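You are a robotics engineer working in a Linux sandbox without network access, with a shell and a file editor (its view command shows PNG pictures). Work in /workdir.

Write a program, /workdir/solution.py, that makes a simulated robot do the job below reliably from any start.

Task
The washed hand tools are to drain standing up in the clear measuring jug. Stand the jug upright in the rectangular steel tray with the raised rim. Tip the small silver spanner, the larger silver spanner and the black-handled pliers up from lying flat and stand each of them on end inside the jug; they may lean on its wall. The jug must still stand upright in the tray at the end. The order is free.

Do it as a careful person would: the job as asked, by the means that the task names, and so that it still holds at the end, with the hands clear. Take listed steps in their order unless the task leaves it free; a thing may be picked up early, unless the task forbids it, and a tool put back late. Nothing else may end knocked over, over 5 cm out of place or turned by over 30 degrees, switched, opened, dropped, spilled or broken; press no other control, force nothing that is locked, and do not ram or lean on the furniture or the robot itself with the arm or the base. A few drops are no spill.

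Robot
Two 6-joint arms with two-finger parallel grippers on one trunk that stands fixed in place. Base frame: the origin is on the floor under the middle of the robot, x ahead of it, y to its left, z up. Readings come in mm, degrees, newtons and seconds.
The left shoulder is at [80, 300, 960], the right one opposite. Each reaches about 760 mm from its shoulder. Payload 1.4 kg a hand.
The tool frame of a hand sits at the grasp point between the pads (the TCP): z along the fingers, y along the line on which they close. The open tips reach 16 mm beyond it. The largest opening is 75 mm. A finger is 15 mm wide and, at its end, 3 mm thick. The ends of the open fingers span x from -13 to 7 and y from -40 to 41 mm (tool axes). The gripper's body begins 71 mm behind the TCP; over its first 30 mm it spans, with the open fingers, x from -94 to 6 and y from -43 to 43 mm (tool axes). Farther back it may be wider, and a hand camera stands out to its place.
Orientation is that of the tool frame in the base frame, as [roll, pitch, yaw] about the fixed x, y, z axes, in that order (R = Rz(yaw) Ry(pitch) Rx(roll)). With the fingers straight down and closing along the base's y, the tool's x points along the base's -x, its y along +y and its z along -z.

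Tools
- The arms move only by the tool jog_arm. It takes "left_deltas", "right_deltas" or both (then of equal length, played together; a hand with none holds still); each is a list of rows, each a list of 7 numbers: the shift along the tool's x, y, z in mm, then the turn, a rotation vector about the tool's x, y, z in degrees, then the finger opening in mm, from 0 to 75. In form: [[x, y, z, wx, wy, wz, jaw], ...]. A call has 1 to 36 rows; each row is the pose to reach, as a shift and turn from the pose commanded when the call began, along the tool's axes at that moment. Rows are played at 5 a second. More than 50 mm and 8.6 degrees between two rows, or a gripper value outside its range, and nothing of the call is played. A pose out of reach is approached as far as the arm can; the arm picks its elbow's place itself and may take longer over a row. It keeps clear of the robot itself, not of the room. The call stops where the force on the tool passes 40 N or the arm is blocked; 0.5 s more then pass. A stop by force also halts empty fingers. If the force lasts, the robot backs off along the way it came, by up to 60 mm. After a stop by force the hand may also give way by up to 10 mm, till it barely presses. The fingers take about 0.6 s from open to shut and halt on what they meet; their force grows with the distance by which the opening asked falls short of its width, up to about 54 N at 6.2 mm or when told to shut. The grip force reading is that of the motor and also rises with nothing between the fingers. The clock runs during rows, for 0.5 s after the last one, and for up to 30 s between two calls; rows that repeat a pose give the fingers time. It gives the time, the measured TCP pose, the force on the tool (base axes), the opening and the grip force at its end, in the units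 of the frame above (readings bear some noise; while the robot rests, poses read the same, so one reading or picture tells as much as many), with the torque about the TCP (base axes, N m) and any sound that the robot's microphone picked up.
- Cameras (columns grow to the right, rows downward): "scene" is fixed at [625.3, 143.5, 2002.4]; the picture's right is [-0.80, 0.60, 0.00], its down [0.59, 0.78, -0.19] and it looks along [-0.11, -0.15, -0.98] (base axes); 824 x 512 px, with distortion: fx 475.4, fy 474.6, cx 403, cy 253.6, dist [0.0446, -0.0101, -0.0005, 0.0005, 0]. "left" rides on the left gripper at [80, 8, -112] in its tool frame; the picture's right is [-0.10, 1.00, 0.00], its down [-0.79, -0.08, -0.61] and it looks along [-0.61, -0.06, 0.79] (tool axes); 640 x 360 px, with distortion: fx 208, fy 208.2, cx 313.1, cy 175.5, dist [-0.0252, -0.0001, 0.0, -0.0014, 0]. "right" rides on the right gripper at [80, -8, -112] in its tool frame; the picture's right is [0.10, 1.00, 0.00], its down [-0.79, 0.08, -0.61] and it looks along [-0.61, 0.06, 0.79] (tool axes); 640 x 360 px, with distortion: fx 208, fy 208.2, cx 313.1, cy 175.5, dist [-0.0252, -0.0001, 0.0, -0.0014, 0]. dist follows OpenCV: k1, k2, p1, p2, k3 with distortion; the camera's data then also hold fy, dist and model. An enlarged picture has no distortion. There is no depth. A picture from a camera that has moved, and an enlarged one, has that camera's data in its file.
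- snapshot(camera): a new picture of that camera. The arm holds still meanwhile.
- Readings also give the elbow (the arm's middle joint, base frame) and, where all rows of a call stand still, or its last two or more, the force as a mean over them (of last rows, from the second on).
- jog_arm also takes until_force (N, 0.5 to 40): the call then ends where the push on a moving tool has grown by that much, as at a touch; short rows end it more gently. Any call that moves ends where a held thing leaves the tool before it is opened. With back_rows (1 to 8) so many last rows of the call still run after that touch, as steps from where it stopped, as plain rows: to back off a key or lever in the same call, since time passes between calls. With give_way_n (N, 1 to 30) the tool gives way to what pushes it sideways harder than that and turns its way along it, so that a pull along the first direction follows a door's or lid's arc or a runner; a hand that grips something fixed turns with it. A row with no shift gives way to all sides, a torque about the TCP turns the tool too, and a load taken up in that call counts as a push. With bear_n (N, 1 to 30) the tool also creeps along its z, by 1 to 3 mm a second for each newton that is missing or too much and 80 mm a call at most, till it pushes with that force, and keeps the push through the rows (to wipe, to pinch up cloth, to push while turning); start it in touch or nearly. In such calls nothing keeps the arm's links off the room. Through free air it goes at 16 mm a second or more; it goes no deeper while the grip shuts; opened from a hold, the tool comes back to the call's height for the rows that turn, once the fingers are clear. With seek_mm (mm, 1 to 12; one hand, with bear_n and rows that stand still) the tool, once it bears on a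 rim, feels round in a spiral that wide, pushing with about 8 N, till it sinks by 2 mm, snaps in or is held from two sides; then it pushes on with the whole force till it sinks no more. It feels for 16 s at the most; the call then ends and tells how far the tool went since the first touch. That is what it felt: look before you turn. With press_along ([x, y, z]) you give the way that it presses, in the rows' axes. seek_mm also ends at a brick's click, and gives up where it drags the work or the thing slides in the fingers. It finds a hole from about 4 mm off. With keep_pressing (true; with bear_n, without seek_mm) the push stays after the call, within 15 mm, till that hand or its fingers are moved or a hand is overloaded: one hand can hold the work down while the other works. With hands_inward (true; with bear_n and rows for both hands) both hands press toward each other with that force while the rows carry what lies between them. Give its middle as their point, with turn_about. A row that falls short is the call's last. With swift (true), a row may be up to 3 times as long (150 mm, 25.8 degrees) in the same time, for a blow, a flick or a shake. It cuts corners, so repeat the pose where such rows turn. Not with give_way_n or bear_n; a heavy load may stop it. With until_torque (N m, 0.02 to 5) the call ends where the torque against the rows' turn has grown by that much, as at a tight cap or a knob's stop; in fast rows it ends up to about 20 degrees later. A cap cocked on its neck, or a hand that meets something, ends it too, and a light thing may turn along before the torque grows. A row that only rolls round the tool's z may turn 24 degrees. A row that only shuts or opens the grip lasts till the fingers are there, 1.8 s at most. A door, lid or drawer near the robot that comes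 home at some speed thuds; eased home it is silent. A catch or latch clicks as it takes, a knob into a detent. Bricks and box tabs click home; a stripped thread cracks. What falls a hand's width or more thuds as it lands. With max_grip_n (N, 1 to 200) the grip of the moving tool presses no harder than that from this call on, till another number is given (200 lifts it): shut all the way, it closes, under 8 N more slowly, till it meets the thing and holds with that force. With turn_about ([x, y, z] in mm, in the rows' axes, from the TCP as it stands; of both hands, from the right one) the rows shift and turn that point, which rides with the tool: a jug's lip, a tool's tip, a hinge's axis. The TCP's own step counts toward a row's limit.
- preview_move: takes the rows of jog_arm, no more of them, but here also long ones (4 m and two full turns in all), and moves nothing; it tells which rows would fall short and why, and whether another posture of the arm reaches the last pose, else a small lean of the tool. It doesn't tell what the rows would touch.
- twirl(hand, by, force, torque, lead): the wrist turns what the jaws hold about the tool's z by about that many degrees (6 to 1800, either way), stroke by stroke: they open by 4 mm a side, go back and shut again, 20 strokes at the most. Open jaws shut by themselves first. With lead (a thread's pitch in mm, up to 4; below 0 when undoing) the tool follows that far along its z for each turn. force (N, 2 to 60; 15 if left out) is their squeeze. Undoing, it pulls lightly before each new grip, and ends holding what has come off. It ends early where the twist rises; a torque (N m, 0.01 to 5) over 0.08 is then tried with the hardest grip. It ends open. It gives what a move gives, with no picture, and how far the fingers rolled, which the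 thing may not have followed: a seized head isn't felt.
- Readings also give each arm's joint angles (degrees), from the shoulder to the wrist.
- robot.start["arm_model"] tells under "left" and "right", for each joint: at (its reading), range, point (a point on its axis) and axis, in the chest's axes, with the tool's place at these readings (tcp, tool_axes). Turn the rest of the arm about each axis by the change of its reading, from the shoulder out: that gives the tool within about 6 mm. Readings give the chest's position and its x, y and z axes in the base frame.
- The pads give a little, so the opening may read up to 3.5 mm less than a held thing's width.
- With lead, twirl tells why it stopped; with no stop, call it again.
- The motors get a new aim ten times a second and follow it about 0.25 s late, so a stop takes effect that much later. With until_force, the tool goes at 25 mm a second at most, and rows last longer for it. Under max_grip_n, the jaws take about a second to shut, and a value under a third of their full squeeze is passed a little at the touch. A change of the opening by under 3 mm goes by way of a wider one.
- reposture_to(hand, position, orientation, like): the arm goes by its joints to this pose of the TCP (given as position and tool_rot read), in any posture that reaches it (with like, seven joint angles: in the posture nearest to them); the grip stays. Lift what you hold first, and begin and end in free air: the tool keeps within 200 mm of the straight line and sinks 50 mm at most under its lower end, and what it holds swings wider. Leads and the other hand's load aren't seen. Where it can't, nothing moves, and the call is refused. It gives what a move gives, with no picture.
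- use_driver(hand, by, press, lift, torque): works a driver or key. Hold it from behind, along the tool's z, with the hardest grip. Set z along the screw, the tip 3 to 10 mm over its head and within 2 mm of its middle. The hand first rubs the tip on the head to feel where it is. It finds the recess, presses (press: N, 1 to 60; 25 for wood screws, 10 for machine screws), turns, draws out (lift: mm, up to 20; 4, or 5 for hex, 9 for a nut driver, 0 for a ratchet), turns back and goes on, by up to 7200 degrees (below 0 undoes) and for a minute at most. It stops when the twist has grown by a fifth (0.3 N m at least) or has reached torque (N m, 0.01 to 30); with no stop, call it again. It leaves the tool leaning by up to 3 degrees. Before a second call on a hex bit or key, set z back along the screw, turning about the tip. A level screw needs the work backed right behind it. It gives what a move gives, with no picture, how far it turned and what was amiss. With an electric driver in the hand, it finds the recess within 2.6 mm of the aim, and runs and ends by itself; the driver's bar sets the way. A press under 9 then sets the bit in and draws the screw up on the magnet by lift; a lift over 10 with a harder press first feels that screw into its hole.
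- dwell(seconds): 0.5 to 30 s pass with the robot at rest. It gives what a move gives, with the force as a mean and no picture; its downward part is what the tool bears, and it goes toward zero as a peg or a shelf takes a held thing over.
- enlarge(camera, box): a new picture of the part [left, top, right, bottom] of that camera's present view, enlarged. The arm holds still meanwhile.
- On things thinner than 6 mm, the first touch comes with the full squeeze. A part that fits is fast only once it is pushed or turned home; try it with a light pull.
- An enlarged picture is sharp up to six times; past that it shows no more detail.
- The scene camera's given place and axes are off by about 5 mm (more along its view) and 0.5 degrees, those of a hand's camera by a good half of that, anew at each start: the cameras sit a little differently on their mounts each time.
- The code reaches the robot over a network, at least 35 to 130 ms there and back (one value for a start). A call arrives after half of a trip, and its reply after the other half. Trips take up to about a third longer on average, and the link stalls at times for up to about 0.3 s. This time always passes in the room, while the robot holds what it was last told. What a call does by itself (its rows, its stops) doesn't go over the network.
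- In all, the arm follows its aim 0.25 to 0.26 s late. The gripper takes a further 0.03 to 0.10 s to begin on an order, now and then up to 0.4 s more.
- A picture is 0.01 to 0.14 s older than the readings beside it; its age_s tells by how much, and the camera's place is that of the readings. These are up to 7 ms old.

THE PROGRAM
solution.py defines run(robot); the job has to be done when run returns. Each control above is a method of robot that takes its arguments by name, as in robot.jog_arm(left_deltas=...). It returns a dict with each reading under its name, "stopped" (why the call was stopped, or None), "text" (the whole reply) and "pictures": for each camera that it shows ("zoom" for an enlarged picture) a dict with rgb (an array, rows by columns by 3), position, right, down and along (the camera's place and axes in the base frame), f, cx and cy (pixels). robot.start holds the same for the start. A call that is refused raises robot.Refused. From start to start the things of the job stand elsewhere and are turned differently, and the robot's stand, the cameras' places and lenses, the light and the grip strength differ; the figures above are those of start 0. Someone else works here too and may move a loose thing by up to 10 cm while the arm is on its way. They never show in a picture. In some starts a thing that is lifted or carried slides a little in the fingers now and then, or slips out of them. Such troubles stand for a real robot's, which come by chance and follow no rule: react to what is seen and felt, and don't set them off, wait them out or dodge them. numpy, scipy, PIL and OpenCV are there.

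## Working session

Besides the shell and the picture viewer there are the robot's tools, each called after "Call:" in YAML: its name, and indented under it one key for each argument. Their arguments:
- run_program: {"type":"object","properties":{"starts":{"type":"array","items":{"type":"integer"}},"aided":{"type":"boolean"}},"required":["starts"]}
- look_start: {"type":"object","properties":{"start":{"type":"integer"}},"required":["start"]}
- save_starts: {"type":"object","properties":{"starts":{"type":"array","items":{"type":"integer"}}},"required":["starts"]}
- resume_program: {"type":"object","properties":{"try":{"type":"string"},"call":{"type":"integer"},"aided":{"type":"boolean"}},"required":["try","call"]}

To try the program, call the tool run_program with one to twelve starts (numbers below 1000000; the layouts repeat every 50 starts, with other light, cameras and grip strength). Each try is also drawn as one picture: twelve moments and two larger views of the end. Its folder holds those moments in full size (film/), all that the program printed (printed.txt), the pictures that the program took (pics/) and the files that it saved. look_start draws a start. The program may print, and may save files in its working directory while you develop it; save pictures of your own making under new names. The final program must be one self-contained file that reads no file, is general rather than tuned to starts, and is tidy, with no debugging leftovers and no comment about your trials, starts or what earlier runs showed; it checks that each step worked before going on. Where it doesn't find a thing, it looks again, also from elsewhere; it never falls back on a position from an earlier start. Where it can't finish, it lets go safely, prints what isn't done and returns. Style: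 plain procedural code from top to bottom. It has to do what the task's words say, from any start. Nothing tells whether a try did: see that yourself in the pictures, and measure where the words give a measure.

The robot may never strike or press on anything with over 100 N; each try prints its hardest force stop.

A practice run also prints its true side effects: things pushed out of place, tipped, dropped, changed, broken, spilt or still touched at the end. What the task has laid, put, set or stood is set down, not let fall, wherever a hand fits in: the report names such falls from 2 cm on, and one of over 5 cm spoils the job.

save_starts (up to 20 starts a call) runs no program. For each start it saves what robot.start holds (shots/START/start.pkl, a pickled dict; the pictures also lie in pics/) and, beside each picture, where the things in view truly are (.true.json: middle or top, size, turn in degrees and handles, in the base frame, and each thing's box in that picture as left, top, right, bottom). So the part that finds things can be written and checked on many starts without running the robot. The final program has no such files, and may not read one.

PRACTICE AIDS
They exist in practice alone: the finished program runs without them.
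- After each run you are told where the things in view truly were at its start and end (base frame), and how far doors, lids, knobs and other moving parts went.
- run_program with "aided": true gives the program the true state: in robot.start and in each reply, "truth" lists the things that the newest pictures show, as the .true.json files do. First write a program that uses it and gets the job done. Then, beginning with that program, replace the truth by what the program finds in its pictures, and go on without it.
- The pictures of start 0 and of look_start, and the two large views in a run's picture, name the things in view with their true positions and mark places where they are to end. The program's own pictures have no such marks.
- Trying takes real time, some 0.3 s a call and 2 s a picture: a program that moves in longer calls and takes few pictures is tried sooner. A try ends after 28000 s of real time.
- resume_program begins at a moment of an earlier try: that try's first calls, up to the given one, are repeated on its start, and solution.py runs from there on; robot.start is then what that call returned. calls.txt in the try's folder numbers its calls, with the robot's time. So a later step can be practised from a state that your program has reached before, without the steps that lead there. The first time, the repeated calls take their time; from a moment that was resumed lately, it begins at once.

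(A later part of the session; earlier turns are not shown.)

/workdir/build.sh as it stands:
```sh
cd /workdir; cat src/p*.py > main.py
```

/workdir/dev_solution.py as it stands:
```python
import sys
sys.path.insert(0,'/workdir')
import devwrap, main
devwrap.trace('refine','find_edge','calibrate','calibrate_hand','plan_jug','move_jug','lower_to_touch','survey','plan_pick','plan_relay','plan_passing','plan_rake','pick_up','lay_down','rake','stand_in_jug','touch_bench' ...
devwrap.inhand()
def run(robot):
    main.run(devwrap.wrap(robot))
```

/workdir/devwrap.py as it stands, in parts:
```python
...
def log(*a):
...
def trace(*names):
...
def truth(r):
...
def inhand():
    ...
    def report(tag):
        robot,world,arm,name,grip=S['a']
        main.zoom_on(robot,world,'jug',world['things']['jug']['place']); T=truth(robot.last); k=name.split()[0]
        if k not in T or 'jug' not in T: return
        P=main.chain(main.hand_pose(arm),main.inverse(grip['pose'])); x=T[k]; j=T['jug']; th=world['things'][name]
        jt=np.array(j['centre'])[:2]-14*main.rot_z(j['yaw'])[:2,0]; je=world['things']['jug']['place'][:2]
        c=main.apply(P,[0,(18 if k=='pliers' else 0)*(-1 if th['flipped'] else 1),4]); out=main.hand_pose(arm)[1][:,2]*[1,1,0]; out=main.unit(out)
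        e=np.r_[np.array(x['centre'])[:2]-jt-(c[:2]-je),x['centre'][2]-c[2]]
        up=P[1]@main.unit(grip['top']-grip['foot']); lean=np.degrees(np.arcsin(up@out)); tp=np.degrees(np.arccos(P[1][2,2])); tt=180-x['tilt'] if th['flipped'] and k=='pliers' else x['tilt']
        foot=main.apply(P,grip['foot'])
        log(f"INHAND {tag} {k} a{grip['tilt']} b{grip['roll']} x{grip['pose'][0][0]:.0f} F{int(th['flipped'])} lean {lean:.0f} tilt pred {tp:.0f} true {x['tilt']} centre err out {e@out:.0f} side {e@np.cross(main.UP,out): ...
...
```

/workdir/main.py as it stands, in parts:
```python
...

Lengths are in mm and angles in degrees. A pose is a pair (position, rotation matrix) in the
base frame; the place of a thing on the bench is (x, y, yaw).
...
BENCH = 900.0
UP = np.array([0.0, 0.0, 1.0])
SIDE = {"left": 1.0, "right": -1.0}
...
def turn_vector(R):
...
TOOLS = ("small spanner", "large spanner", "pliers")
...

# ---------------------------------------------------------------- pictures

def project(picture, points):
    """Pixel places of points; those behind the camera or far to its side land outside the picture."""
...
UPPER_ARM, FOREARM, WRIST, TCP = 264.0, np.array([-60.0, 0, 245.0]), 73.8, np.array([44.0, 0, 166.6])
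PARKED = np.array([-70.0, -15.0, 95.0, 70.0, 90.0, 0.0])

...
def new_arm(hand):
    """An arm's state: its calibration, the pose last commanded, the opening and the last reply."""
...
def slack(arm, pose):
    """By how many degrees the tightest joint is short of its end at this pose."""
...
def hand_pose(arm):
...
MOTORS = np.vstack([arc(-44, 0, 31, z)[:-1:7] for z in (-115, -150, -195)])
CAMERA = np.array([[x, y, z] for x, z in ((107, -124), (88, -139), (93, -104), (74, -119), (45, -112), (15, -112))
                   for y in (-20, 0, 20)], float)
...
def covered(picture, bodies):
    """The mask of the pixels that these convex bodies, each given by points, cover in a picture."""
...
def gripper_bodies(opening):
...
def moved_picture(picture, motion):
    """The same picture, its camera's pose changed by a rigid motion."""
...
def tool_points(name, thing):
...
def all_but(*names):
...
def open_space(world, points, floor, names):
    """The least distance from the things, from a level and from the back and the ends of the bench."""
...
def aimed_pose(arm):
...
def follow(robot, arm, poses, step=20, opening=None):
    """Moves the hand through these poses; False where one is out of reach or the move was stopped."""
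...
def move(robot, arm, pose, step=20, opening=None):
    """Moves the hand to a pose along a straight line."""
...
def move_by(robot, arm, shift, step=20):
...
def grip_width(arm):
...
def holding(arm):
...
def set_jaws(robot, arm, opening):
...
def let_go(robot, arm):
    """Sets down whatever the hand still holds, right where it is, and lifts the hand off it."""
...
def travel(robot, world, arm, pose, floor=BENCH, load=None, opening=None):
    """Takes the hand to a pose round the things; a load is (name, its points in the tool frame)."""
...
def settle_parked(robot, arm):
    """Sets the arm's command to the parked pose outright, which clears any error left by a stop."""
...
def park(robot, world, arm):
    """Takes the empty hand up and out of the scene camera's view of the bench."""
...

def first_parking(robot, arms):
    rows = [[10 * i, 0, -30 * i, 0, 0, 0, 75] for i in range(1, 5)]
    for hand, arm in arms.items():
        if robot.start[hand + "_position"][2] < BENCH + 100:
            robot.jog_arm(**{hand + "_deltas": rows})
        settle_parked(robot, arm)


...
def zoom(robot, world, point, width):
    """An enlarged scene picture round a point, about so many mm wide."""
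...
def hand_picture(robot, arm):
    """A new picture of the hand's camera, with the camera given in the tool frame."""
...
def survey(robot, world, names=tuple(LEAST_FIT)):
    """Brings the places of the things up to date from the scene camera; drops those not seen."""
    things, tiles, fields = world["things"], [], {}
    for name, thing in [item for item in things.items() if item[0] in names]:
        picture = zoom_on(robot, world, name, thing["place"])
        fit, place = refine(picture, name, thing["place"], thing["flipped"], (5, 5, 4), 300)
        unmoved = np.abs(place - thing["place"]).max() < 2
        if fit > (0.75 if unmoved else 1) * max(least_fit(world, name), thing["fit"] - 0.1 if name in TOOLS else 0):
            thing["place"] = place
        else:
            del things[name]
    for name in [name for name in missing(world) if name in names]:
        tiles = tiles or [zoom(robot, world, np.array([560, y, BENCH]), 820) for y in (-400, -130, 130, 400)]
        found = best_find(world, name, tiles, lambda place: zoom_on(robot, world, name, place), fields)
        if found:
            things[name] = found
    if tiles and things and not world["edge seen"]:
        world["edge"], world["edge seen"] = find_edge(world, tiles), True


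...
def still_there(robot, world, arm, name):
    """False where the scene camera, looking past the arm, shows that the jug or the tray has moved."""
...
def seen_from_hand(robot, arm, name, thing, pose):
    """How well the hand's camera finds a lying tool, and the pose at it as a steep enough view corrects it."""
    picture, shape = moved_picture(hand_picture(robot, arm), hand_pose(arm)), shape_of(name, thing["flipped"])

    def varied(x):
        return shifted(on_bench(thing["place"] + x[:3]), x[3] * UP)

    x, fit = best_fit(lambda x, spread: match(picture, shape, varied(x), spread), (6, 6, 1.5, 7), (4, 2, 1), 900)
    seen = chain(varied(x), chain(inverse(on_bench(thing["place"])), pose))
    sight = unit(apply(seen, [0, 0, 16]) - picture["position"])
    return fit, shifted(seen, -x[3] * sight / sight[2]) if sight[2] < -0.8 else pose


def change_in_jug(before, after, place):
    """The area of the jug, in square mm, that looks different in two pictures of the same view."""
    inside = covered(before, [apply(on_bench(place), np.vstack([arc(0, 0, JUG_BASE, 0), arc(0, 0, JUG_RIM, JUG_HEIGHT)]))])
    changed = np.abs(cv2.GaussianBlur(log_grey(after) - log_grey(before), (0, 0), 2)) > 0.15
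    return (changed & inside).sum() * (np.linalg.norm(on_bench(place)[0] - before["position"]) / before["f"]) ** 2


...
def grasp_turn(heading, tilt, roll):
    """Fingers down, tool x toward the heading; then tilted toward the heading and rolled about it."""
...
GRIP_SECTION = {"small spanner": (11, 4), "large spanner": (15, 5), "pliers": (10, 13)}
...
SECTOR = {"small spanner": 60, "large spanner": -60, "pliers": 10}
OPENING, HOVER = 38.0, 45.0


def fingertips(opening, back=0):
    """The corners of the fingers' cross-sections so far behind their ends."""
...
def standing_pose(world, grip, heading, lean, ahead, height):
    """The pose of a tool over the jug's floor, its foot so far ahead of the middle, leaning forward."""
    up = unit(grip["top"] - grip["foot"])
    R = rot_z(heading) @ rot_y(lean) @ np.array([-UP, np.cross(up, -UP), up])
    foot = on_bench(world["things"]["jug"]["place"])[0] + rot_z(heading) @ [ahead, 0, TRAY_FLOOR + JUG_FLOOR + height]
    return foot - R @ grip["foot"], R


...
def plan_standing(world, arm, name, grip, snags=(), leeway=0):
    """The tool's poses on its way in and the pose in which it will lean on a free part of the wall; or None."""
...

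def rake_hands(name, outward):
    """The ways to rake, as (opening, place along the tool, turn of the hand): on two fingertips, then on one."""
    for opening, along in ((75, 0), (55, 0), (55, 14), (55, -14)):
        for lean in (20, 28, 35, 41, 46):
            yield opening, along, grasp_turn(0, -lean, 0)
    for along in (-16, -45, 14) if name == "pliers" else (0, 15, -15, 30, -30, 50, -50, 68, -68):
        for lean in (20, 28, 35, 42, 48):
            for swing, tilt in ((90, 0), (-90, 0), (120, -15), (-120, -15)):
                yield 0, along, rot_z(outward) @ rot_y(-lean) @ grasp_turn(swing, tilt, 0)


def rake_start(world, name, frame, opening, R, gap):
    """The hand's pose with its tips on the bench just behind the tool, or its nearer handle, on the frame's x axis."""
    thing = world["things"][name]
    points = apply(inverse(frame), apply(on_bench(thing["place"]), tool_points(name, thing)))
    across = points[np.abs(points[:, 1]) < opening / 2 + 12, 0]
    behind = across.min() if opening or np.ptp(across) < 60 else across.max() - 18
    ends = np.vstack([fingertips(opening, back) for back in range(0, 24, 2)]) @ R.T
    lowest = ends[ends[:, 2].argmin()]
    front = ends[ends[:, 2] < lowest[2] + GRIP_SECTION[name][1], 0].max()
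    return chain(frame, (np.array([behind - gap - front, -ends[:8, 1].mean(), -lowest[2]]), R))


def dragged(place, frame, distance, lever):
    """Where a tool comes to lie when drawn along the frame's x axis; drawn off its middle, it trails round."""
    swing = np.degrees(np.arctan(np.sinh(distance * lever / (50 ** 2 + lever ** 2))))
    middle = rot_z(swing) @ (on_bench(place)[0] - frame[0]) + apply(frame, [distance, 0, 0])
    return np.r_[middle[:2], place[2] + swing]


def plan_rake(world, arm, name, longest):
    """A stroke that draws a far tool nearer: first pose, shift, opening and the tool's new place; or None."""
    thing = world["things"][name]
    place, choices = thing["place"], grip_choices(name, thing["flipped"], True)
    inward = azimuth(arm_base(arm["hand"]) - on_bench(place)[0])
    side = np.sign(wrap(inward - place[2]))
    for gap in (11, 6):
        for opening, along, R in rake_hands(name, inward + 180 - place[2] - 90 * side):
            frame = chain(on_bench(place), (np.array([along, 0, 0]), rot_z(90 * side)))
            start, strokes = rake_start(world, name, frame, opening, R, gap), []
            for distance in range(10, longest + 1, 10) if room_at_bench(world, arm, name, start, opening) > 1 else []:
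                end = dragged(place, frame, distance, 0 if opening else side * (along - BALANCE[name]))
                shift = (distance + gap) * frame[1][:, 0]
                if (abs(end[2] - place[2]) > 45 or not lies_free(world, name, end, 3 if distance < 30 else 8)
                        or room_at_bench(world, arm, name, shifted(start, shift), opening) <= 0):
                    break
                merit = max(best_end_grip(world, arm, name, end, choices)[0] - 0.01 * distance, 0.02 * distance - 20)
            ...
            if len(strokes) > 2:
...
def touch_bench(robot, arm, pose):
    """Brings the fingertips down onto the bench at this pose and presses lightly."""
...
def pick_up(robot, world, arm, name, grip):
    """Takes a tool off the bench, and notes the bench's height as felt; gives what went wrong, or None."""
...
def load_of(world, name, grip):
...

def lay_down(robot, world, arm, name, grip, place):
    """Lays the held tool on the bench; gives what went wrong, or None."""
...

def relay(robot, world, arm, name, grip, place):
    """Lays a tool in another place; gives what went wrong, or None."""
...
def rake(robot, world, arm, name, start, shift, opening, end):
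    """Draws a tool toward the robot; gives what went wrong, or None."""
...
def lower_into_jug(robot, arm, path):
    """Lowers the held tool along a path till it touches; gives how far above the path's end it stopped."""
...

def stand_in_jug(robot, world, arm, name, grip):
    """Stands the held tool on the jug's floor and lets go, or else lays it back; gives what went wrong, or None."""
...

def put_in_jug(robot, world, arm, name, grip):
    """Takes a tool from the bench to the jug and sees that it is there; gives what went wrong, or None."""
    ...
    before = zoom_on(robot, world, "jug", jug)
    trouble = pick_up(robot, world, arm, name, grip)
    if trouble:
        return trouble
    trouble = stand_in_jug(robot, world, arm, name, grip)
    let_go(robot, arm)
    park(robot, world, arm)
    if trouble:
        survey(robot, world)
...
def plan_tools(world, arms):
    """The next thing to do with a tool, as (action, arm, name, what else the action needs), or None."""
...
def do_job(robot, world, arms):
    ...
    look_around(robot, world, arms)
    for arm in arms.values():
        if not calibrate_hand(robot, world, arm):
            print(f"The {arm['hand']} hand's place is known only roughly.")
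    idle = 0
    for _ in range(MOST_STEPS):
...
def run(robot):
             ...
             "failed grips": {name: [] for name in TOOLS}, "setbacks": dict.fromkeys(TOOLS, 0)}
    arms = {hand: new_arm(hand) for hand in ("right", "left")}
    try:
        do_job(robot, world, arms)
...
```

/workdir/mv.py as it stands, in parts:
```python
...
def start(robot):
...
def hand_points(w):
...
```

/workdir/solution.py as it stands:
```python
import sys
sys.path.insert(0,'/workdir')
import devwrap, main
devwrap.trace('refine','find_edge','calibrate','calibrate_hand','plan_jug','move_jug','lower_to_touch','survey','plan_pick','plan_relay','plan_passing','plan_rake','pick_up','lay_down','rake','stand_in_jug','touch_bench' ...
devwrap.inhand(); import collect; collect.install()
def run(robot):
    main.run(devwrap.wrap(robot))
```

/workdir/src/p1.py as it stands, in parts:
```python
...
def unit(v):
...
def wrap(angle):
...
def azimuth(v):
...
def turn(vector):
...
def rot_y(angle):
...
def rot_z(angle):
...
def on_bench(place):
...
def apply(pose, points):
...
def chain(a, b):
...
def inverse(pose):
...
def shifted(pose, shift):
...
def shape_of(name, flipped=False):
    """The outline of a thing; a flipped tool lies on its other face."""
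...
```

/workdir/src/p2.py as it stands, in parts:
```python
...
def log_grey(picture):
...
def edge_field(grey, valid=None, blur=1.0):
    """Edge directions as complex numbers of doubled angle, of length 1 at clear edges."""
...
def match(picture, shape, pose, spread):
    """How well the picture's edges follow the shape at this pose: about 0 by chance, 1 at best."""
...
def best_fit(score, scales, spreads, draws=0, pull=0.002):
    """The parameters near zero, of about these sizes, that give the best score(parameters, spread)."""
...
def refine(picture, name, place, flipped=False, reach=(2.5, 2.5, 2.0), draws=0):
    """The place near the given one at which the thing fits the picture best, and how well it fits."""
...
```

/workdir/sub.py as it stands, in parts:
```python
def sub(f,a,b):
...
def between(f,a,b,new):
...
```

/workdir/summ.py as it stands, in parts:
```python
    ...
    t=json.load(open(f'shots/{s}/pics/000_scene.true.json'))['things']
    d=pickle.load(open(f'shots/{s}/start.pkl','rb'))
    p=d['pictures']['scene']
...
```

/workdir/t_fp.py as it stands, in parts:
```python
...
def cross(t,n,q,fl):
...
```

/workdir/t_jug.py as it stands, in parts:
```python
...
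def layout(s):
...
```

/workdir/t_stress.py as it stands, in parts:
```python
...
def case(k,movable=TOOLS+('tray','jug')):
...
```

```bash
cd /workdir; cp -r src src_v2; cat sub.py; cat > /tmp/e.py <<'EOF'
from sub import *
# wider local search
sub('p5','''        fit, place = refine(picture, name, thing["place"], thing["flipped"], (5, 5, 4), 300)
''','''        fit, place = max((refine(picture, name, thing["place"], thing["flipped"], reach, draws)
                          for reach, draws in (((5, 5, 4), 300), ((16, 16, 12), 2500))), key=lambda found: found[0])
''')
# side view
sub('p5','''def change_in_jug(''','''def side_viewpoint(world, arm, heading, keep_off):
    """A pose from which the hand's camera looks over the jug, square to a heading and away from a point; or None."""
    jug = on_bench(world["things"]["jug"]["place"])[0]
    for aside in (0, 15, -15, 30, -30, 45, -45):
        for distance in (360, 410, 320):
            for pitch, roll in ((pitch, roll) for roll in (0, 15, -15, 30, -30) for pitch in (125, 135, 115, 145)):
                R = rot_z(heading - 90 * SIDE[arm["hand"]] + aside) @ rot_y(pitch) @ rot_z(roll)
                pose = jug - R @ [45, 0, distance], R
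                points = apply(pose, hand_points(75))
                if (slack(arm, pose) > 4 and open_space(world, points, BENCH + 80, all_but()) > 40
                        and np.linalg.norm((points - keep_off)[:, :2], axis=1).min() > 200):
                    return pose
    return None


def placed_picture(robot, arm):
    """A new picture of the hand's camera, with the camera given in the base frame."""
    return moved_picture(hand_picture(robot, arm), hand_pose(arm))


def hanging_grip(empty, picture, arm, name, thing, grip):
    """How well two side views, without and with the held tool, show it; and the grip as it has turned in the fingers."""
    hand, lying, pivot = hand_pose(arm), inverse(grip["pose"]), np.array([0, 0, 14.0])
    holder = covered(picture, [apply(hand, body) for body in (*gripper_bodies(10), MOTORS, CAMERA)])
    change = {**picture, "hidden": picture["hidden"] | holder, "edges": {0: edge_field(log_grey(picture) - log_grey(empty))}}
    points, tangents, weights = shape_of(name, thing["flipped"])
    shape = np.vstack([points * [1, 1, 0.3], points * [1, 1, 1.7]]), np.vstack([tangents, tangents]), np.r_[weights, weights]

    def turned(x):
        R = rot_y(-x[0]) @ turn(x[1] * lying[1][:, 0])
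        return chain((pivot - R @ pivot, R), lying)

    def score(x, spread):
        return match(change, shape, shifted(chain(hand, turned(x)), x[2] * picture["right"] + x[3] * picture["down"]), spread)

    x, fit = best_fit(score, (16, 25 if name == "pliers" else 2, 6, 5), (2, 0.7), 1500, 0.004)
    return fit, {**grip, "pose": inverse(turned(x))}


def change_in_jug(''')
sub('p5','''moved_picture(hand_picture(robot, arm), hand_pose(arm)), shape_of''','''placed_picture(robot, arm), shape_of''')
sub('p7','''    R = rot_z(heading) @ rot_y(lean) @ np.array([-UP, np.cross(up, -UP), up])
''','''    side = unit(np.cross(up, grip["pose"][1][:, 2]))
    R = rot_z(heading) @ rot_y(lean) @ np.array([np.cross(side, up), side, up])
''')
between('p8','def lay_down(','def relay(','''def lay_down(robot, world, arm, name, grip, place, held=None):
    """Lays the tool, taken with the grip and now held so, on the bench; gives what went wrong, or None."""
    pose, load = chain(on_bench(place), grip["pose"]), load_of(world, name, held or grip)
    droop = max(BENCH - apply(pose, load[1])[:, 2].min(), 0)
    arrived = travel(robot, world, arm, shifted(pose, (40 + droop) * UP), load=load)
    if arrived and holding(arm):
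        touch_bench(robot, arm, pose)
    if not holding(arm):
        return f"the {name} slipped out of the fingers"
    if not arrived:
        return f"the {name} did not get to its place"
    world["things"][name]["place"] = place
    move_by(robot, arm, 6 * UP)
    set_jaws(robot, arm, 30)
    move(robot, arm, shifted(pose, HOVER * UP), 10)
    return None


''')
between('p8','def stand_in_jug(','def put_in_jug(','''def start_watching(robot, world, arm, name, grip):
    """Places the free hand to watch the jug from the side; gives that arm and its picture, or None."""
    watcher = next(other for other in world["arms"].values() if other is not arm)
    heading = azimuth(chain(plan_standing(world, arm, name, grip)[0][0], grip["pose"])[1][:, 2])
    pose = side_viewpoint(world, watcher, heading, chain(on_bench(world["things"][name]["place"]), grip["pose"])[0])
    if pose is None or not travel(robot, world, watcher, pose, BENCH + 80, opening=75):
        return None
    robot.dwell(seconds=0.5)
    return watcher, placed_picture(robot, watcher)


def foot_in_hand(grip):
    return apply(inverse(grip["pose"]), grip["foot"])


def stand_in_jug(robot, world, arm, name, grip, watch):
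    """Stands the held tool on the jug's floor and lets go, or else lays it back; gives what went wrong, or None."""
    thing, held, snags, trouble = world["things"][name], grip, [], f"the {name} found no room in the jug"
    for _ in range(7):
        plan = plan_standing(world, arm, name, held, snags) or plan_standing(world, arm, name, held, snags, 4)
        if not plan:
            break
        poses, at_rest = plan
        path = [chain(pose, held["pose"]) for pose in poses]
        thing["pose"] = chain(inverse(on_bench(world["things"]["jug"]["place"])), at_rest)
        if not travel(robot, world, arm, path[0], load=load_of(world, name, held)) or not holding(arm):
            break
        if not still_there(robot, world, arm, "jug"):
            trouble = "the jug is no longer where it was seen"
            break
        if watch:
            fit, seen = hanging_grip(watch[1], placed_picture(robot, watch[0]), arm, name, thing, grip)
            if fit > 0.25 and np.linalg.norm(foot_in_hand(seen) - foot_in_hand(held)) > 14:
                held = seen
                continue
        short = lower_into_jug(robot, arm, path)
        if not holding(arm):
            break
        if short < 16 + 7 * len(snags):
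            set_jaws(robot, arm, grip_width(arm) + 14)
            move_by(robot, arm, -28 * aimed_pose(arm)[1][:, 2], 6)
            move_by(robot, arm, 80 * UP, 12)
            return None
        snags.append(poses[-1])
        follow(robot, arm, [pose for pose in path[::-1] if pose[0][2] > hand_pose(arm)[0][2]] or path[:1], 10)
    if not holding(arm):
        return f"the {name} slipped out of the fingers"
    return lay_down(robot, world, arm, name, grip, thing["place"], held) or trouble


''')
sub('p8','''    trouble = pick_up(robot, world, arm, name, grip)
    if trouble:
        return trouble
    trouble = stand_in_jug(robot, world, arm, name, grip)
    let_go(robot, arm)
    park(robot, world, arm)
''','''    watch = start_watching(robot, world, arm, name, grip)
    trouble = pick_up(robot, world, arm, name, grip)
    if trouble:
        return trouble
    trouble = stand_in_jug(robot, world, arm, name, grip, watch)
    clear_hands(robot, world)
''')
sub('p4','''def first_parking(''','''def clear_hands(robot, world):
    for arm in world["arms"].values():
        let_go(robot, arm)
    for arm in sorted(world["arms"].values(), key=lambda arm: arm["jaw"]):
        park(robot, world, arm)


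def first_parking(''')
sub('p9','''        for arm in arms.values():
            let_go(robot, arm)
            park(robot, world, arm)
''','''        clear_hands(robot, world)
''')
sub('p9','''    arms = {hand: new_arm(hand) for hand in ("right", "left")}
''','''    arms = world["arms"] = {hand: new_arm(hand) for hand in ("right", "left")}
''')
EOF
python /tmp/e.py 2>&1 || PYTHONPATH=/workdir python /tmp/e.py; sh build.sh; python -c "import main"
```

```text
def sub(f,a,b):
    f='/workdir/src/'+f+'.py'; s=open(f).read(); assert s.count(a)==1,(f,a,s.count(a)); open(f,'w').write(s.replace(a,b))
def between(f,a,b,new):
    f='/workdir/src/'+f+'.py'; s=open(f).read(); i=s.index(a); j=s.index(b,i+1) if b else len(s); open(f,'w').write(s[:i]+new+s[j:])
```

```bash
cd /workdir; cat > t_side.py <<'EOF'
from t_stress import *
import collections
C=collections.Counter()
for k in range(0,60):
    w,A,n=case(k)
    if w is None: continue
    w['arms']=A; o=[]
    for it in range(22):
        if not [n for n in TOOLS if n in w['things']]: break
        p=plan_tools(w,A)
        if p is None: break
        act,a,n,r=p
        if act is put_in_jug:
            g=r[0]; way,P=plan_standing(w,a,n,g); h=azimuth(chain(way[0],g['pose'])[1][:,2]); b=A['left' if a['hand']=='right' else 'right']
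            v=side_viewpoint(w,b,h,chain(on_bench(w['things'][n]['place']),g['pose'])[0])
            if v is None: o.append((int(h),None)); C['none']+=1
            else:
                aside=round(wrap(azimuth(v[1][:,2])-h+90*SIDE[b['hand']])); C[abs(aside)]+=1; o.append((int(h),aside,int(np.degrees(np.arccos(v[1][2,2]))),v[0].round().astype(int).tolist()))
            w['standing'][n]=w['things'].pop(n); w['standing'][n]['pose']=chain(inverse(on_bench(w['things']['jug']['place'])),P)
        elif act is relay: w['things'][n]['place']=r[1]
        else: w['things'][n]['place']=r[3]
    if k<6 or any(x[1] is None for x in o): print(k,w['things']['jug']['place'].round(),o)
print(C)
EOF
time python t_side.py
```

```text
0 [525.  14.  36.] [(-1, -15, 115, [447, -245, 1076]), (-46, 0, 125, [329, -171, 1143]), (-16, 0, 115, [447, -245, 1076])]
1 [497.  59. 267.] [(16, -30, 115, [412, -237, 1092]), (-43, 0, 125, [310, -135, 1143]), (1, -15, 115, [412, -237, 1092])]
2 [534. -88. -61.] [(-24, -15, 125, [363, -296, 1143]), (-69, 0, 125, [282, -183, 1143]), (-54, 0, 125, [315, -245, 1143])]
3 [613. -62. -99.] [(-33, 0, 125, [466, -287, 1143]), (-33, 0, 125, [466, -287, 1143]), (-33, 0, 125, [466, -287, 1143])]
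4 [548. -10. -23.] [(-17, 0, 115, [467, -268, 1076]), (-62, 0, 125, [310, -134, 1143]), (-17, 0, 115, [467, -268, 1076])]
5 [436.  -4. 248.] [(6, -30, 125, [340, -220, 1120]), (-98, 15, 125, [201, -29, 1120]), (-83, 0, 125, [201, -29, 1120])]
Counter({0: 114, 15: 40, 30: 22, 45: 4})
real	1m45.081s
user	1m45.087s
sys	0m0.072s
```

```bash
cd /workdir; python - <<'EOF'
import pickle,numpy as np,cv2
from main import *
from PIL import Image
ims=[]
for s in (12,7):
    S=pickle.load(open(f'shots/{s}/start.pkl','rb')); p=S['pictures']['scene']; im=(255*(p['rgb']/255.)**.7).astype(np.uint8).copy()
    for z,col in((960,(255,255,0)),):
      for x in(-100,0,100,200):
        for y in(-200,-100,0,100,200):
            c=project(p,[x,y,z]).astype(int); cv2.circle(im,tuple(c.tolist()),2,col,-1)
            if y==0 or x==0: cv2.putText(im,f'{x},{y}',tuple(c.tolist()),0,.35,col)
    ims.append(im); print(p['position'])
Image.fromarray(np.hstack(ims)).save('/tmp/a.png')
EOF
```

```text
[ 114.7  326.9 1952.3]
[ 692.4  106.6 1941. ]
```

View /tmp/a.png

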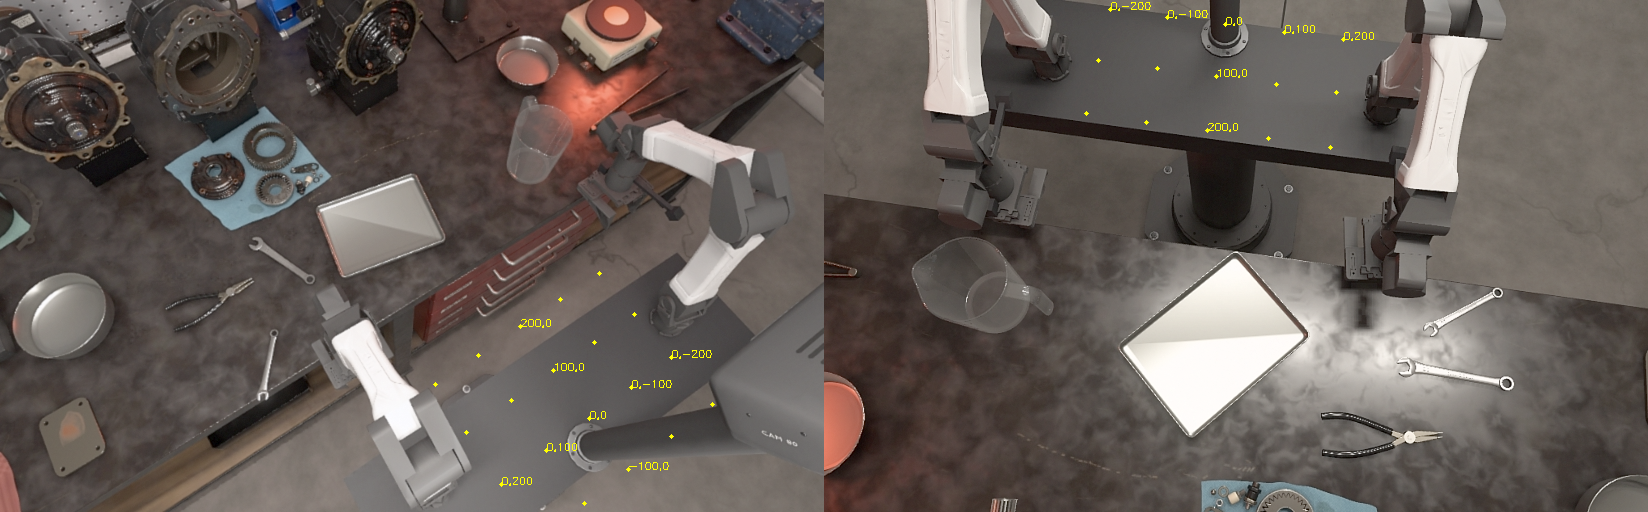

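```bash
cd /workdir; cat > /tmp/e.py <<'EOF'
import sys; sys.path.insert(0,'/workdir')
from sub import *
sub('p5','''and np.linalg.norm((points - keep_off)[:, :2], axis=1).min() > 200):''','''and all(np.linalg.norm((points - point)[:, :2], axis=1).min() > 180 for point in (keep_off, MAST))):''')
sub('p3','''PARKED = ''','''MAST = np.zeros(3)
PARKED = ''')
between('p7','def rake_hands(','def dragged(','''def rake_hands(name, outward):
    """The ways to rake, as (opening, place along the tool, turn of the hand): on two fingertips, then on one."""
    for opening, along in ((75, 0), (55, 0), (55, 14), (55, -14)):
        for lean in (20, 28, 35, 41, 46):
            yield opening, along, grasp_turn(0, -lean, 0)
    for along in (-16, -45, 14, 38) if name == "pliers" else (0, 15, -15, 30, -30, 50, -50, 68, -68):
        for lean in (20, 28, 35, 42, 48, 52, 56):
            for swing, tilt in ((90, 0), (-90, 0), (120, -15), (-120, -15))[:4 if lean < 50 else 2]:
                yield 0, along, rot_z(outward) @ rot_y(-lean) @ grasp_turn(swing, tilt, 0)


def rake_start(world, name, frame, opening, R, gap):
    """The hand's pose with its tips so far behind the tool, or its nearer handle, on the frame's x axis.

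    With no gap the fingers rest on the tool's far edge, their tips off the bench, and draw it by friction.
    """
    thing, height = world["things"][name], GRIP_SECTION[name][1]
    points = apply(inverse(frame), apply(on_bench(thing["place"]), tool_points(name, thing)))
    across = points[np.abs(points[:, 1]) < opening / 2 + 12, 0]
    behind = across.min() if opening or np.ptp(across) < 45 + 15 * bool(gap) else across.max() - 18 + 6 * (not gap)
    ends = np.vstack([fingertips(opening, back) for back in range(0, 24, 2)]) @ R.T
    lowest = ends[ends[:, 2].argmin()]
    front = ends[ends[:, 2] < lowest[2] + (height if gap else 2), 0].max()
    return chain(frame, (np.array([behind - gap - front, -ends[:8, 1].mean(), (0 if gap else height - 2) - lowest[2]]), R))


''')
sub('p7','for gap in (11, 6):','for gap in (11, 6, 0):')
EOF
python /tmp/e.py; sh build.sh; cat > /tmp/t.py <<'EOF'
import sys; sys.path.insert(0,'/workdir')
from t_stress import *
w=layout(3); T=w['things']; w['edge']=474; T['tray']['place']=np.array([635.2,-96.3,105.4]); T['jug']['place']=np.array([598,-57.7,254]); del T['small spanner'],T['large spanner']
A={h:new_arm(h) for h in SIDE}; A['left'].update(offsets=np.array([-0.3,1,-0.9,-3.8,-2.2,0.6]),shift=np.array([-18.8,5.1,0.7]))
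for dx in (-20,0,10,20,30,40,50):
    T['pliers']['place']=np.array([744.3+dx,161.7,83.1]); r=plan_rake(w,A['left'],'pliers',190)
    print(dx,r and (apply(inverse(on_bench(T['pliers']['place'])),apply(r[0],[0,0,16])),np.degrees(np.arccos(-r[0][1][2,2])).round(),r[1],r[2],r[3]))
EOF
python /tmp/t.py
```

```text
-20 (array([-45.6,  -9.1,   5.4]), np.float64(57.0), array([-90.3,  10.9,   0. ]), 0, array([670.6, 159.1,  46.2]))
0 (array([-44.3,  -9.7,   2.5]), np.float64(56.0), array([-110.2,   13.3,    0. ]), 0, array([674.8, 157.1,  38.6]))
10 (array([-16.6,  14.8,  16.4]), np.float64(57.0), array([-188.6,   22.8,    0. ]), 0, array([565.7, 184.5,  83.1]))
20 (array([-16.7,  14.6,  13.5]), np.float64(56.0), array([-188.6,   22.8,    0. ]), 0, array([575.7, 184.5,  83.1]))
30 (array([-44.3,  24.3,  13.5]), np.float64(56.0), array([-99.3,  12. ,   0. ]), 0, array([704.8, 157.1,  38.6]))
40 None
50 None
```

```bash
cd /workdir; cat > /tmp/e.py <<'EOF'
import sys; sys.path.insert(0,'/workdir')
from sub import *
sub('p7','def rake_hands(name, outward):','def rake_hands(name, outward, leans):')
sub('p7','''        for lean in (20, 28, 35, 42, 48, 52, 56):
''','''        for lean in leans:
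''')
sub('p7','''    for gap in (11, 6, 0):
        for opening, along, R in rake_hands(name, inward + 180 - place[2] - 90 * side):''','''    for gap, leans in RAKE_PASSES:
        for opening, along, R in rake_hands(name, inward + 180 - place[2] - 90 * side, leans):''')
sub('p7','''OPENING, HOVER = 38.0, 45.0
''','''OPENING, HOVER = 38.0, 45.0
# The gap behind a tool and the leans of the fingers with which to rake it, for ever farther tools.
RAKE_PASSES = [(11, (20, 28, 35, 42, 48)), (6, (20, 28, 35, 42, 48)), (6, (52, 56)), (0, (35, 42, 48, 52, 56))]
''')
EOF
python /tmp/e.py; sh build.sh; cat > exp_rake.py <<'EOF'
import sys
sys.path.insert(0,'/workdir')
import devwrap, main, numpy as np
devwrap.trace('plan_rake','rake','touch_bench','seen_from_hand')
from main import *
PASS=[(0,(35,42,48,52,56))]
def run(robot):
    R=devwrap.wrap(robot); A={h:main.new_arm(h) for h in ('right','left')}
    A['left'].update(offsets=np.array([-0.3,1,-0.9,-3.8,-2.2,0.6]),shift=np.array([-18.8,5.1,0.7]))
    import pickle; scene=pickle.load(open('/workdir/shots/3/start.pkl','rb'))['pictures']['scene']
    th=lambda *p:{'place':np.array(p,float),'flipped':False,'fit':0.7}
    w={'scene':scene,'things':{'tray':th(635.2,-96.3,105.4),'jug':th(598,-57.7,254),'pliers':th(744.3,161.7,83.1)},'standing':{},'edge':474,'edge seen':True,'failed grips':{n:[] for n in TOOLS},'setbacks':dict.fromkeys(TOOLS,0),'arms':A}
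    settle_parked(R,A['left']); main.RAKE_PASSES=PASS
    r=main.plan_rake(w,A['left'],'pliers',190); print(r[0][0],np.degrees(np.arccos(-r[0][1][2,2])),r[1:])
    print(main.rake(R,w,A['left'],'pliers',*r)); park(R,w,A['left'])
EOF
cp exp_rake.py solution.py; tail -2 runs/022_start3/calls.txt; grep -n reposture runs/022_start3/calls.txt | head -5
```

```text
234 354.1 s enlarge
235 354.3 s enlarge
2:2 2.6 s reposture_to
4:4 5.6 s reposture_to
27:27 36.5 s reposture_to
45:45 74.8 s reposture_to
71:71 117.5 s reposture_to
```

Call:
resume_program:
  try: "022_start3"
  call: 235
  aided: true

```text
start 3: the program ran to its end; ended at 395 s after 23 calls; force stops 0; side effects: none; picture: runs/026_start3/film.png
truly, at the start (base frame, mm): measuring jug middle [546.0, -357.0, 972.0], turned -99.0 degrees; drying tray top [636.0, -96.0, 901.0], turned -74.0 degrees; spanner middle [512.0, 139.0, 903.0], turned -125.0 degrees; oil jug top [548.0, -343.0, 904.0], turned -99.0 degrees; spanner middle [594.0, 333.0, 904.0], turned -82.0 degrees; circlip pliers middle [724.0, 162.0, 905.0], turned 84.0 degrees; steel tongs middle [616.0, -736.0, 908.0], turned -90.0 degrees; pliers handle middle [752.0, 140.0, 906.0], turned to -0.0 degrees (shut 0.0, open 14.0); spanners drawer middle [660.0, -400.0, 740.0], slid to 0.0 (shut 0.0, open 400.0); inspection cover middle [600.0, 660.0, 904.0], turned -90.0 degrees
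truly, at the end (base frame, mm): measuring jug middle [593.0, -72.0, 976.0], turned -107.0 degrees; drying tray top [636.0, -96.0, 901.0], turned -74.0 degrees; spanner middle [600.0, -63.0, 962.0], turned -8.0 degrees; oil jug top [597.0, -58.0, 908.0], turned -107.0 degrees; spanner middle [596.0, -65.0, 981.0], turned 126.0 degrees; circlip pliers middle [544.0, 182.0, 905.0], turned 115.0 degrees
truly, parts that move: pliers handle turns from 0 (shut) to 14 (open) degrees: -0 at the start, -0 to -0 on the way, -0 at the end; spanners drawer slides from 0 (shut) to 400 (open) mm: 0 at the start, 0 to 0 on the way, 0 at the end; bolted input shaft turns from 0 (shut) to 360 (open) degrees: 0 at the start, 0 to 0 on the way, 0 at the end; bearings drawer slides from 0 (shut) to 400 (open) mm: 0 at the start, 0 to 0 on the way, 0 at the end
[715.7 153.  925.2] 56.62197421217404 (array([-188.6,   22.8,    0. ]), 0, array([555.7, 184.5,  83.1]))
None
```

```bash
cd /workdir; python - <<'EOF'
from sub import *
sub('p7','(6, (20, 28, 35, 42, 48)), (6, (52, 56)), (0,','(6, (20, 28, 35, 42, 48)), (0,')
EOF
sh build.sh; cat > collect.py <<'EOF'
"""dev: logs and saves the side views"""
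import pickle, numpy as np, main, devwrap
from main import *
def install(save=True):
    f=main.hanging_grip; h=main.put_in_jug; sw=main.start_watching; ch=main.clear_hands; S={'n':0}; D={}
    def slim(p): return {k:v for k,v in p.items() if k!='edges'}
    def f2(empty,picture,arm,name,thing,grip):
        fit,seen=f(empty,picture,arm,name,thing,grip); T=devwrap.truth(S['r'].last).get(name.split()[0]); H=hand_pose(arm)
        P0,P=chain(H,inverse(grip['pose'])),chain(H,inverse(seen['pose'])); tilt=lambda P: np.degrees(np.arccos(P[1][2,2]))
        c=[0,(18 if name=='pliers' else 0)*(-1 if thing['flipped'] else 1),4]
        devwrap.log(f"SIDE {name.split()[0]} fit {fit:.2f} turn {turn_vector(seen['pose'][1].T@grip['pose'][1])} foot moved {np.linalg.norm(foot_in_hand(seen)-foot_in_hand(grip)):.0f} tilt plan {tilt(P0):.0f} est {tilt(P):.0f} true {T and T['tilt']}",T and (np.array(T['centre'])-apply(P,c)))
        D.setdefault('tops',[]).append(dict(empty=slim(empty),picture=slim(picture),arm={k:arm[k] for k in('hand','offsets','shift','jaw')}|{'reply':{k:v for k,v in arm['reply'].items() if k not in('pictures','truth')}},name=name,thing=dict(thing),grip=grip,truth=T))
        return fit,seen
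    def sw2(*a):
        r=S['w']=sw(*a); devwrap.log('WATCH',r and hand_pose(r[0])[0]); return r
    def h2(robot,world,arm,name,grip):
        D.clear(); S['r']=robot; j=world['things']['jug']['place'].copy()
        D.update(name=name,jug=j,thing=dict(world['things'][name]),tray=world['things']['tray']['place'].copy(),scene_before=slim(zoom(robot,world,on_bench(j)[0],600)))
        r=h(robot,world,arm,name,grip); D['result']=r; D['scene_after']=slim(zoom(robot,world,on_bench(j)[0],600)); D['truth_after']=devwrap.truth(robot.last)
        S['n']+=1
        if save: pickle.dump(D,open(f"side{S['n']}.pkl",'wb'))
        return r
    main.hanging_grip=f2; main.put_in_jug=h2; main.start_watching=sw2
EOF
python - <<'EOF'
s=open('/workdir/devwrap.py').read()
s=s.replace("robot,world,arm,name,grip=S['a']","robot,world,arm,name,grip=S['a'][:5]")
open('/workdir/devwrap.py','w').write(s)
EOF
sed -i 's/^devwrap.inhand()$/import collect; collect.install()/' dev_solution.py; cp dev_solution.py solution.py; cat solution.py | tail -3
```

```text
import collect; collect.install()
def run(robot):
    main.run(devwrap.wrap(robot))
```

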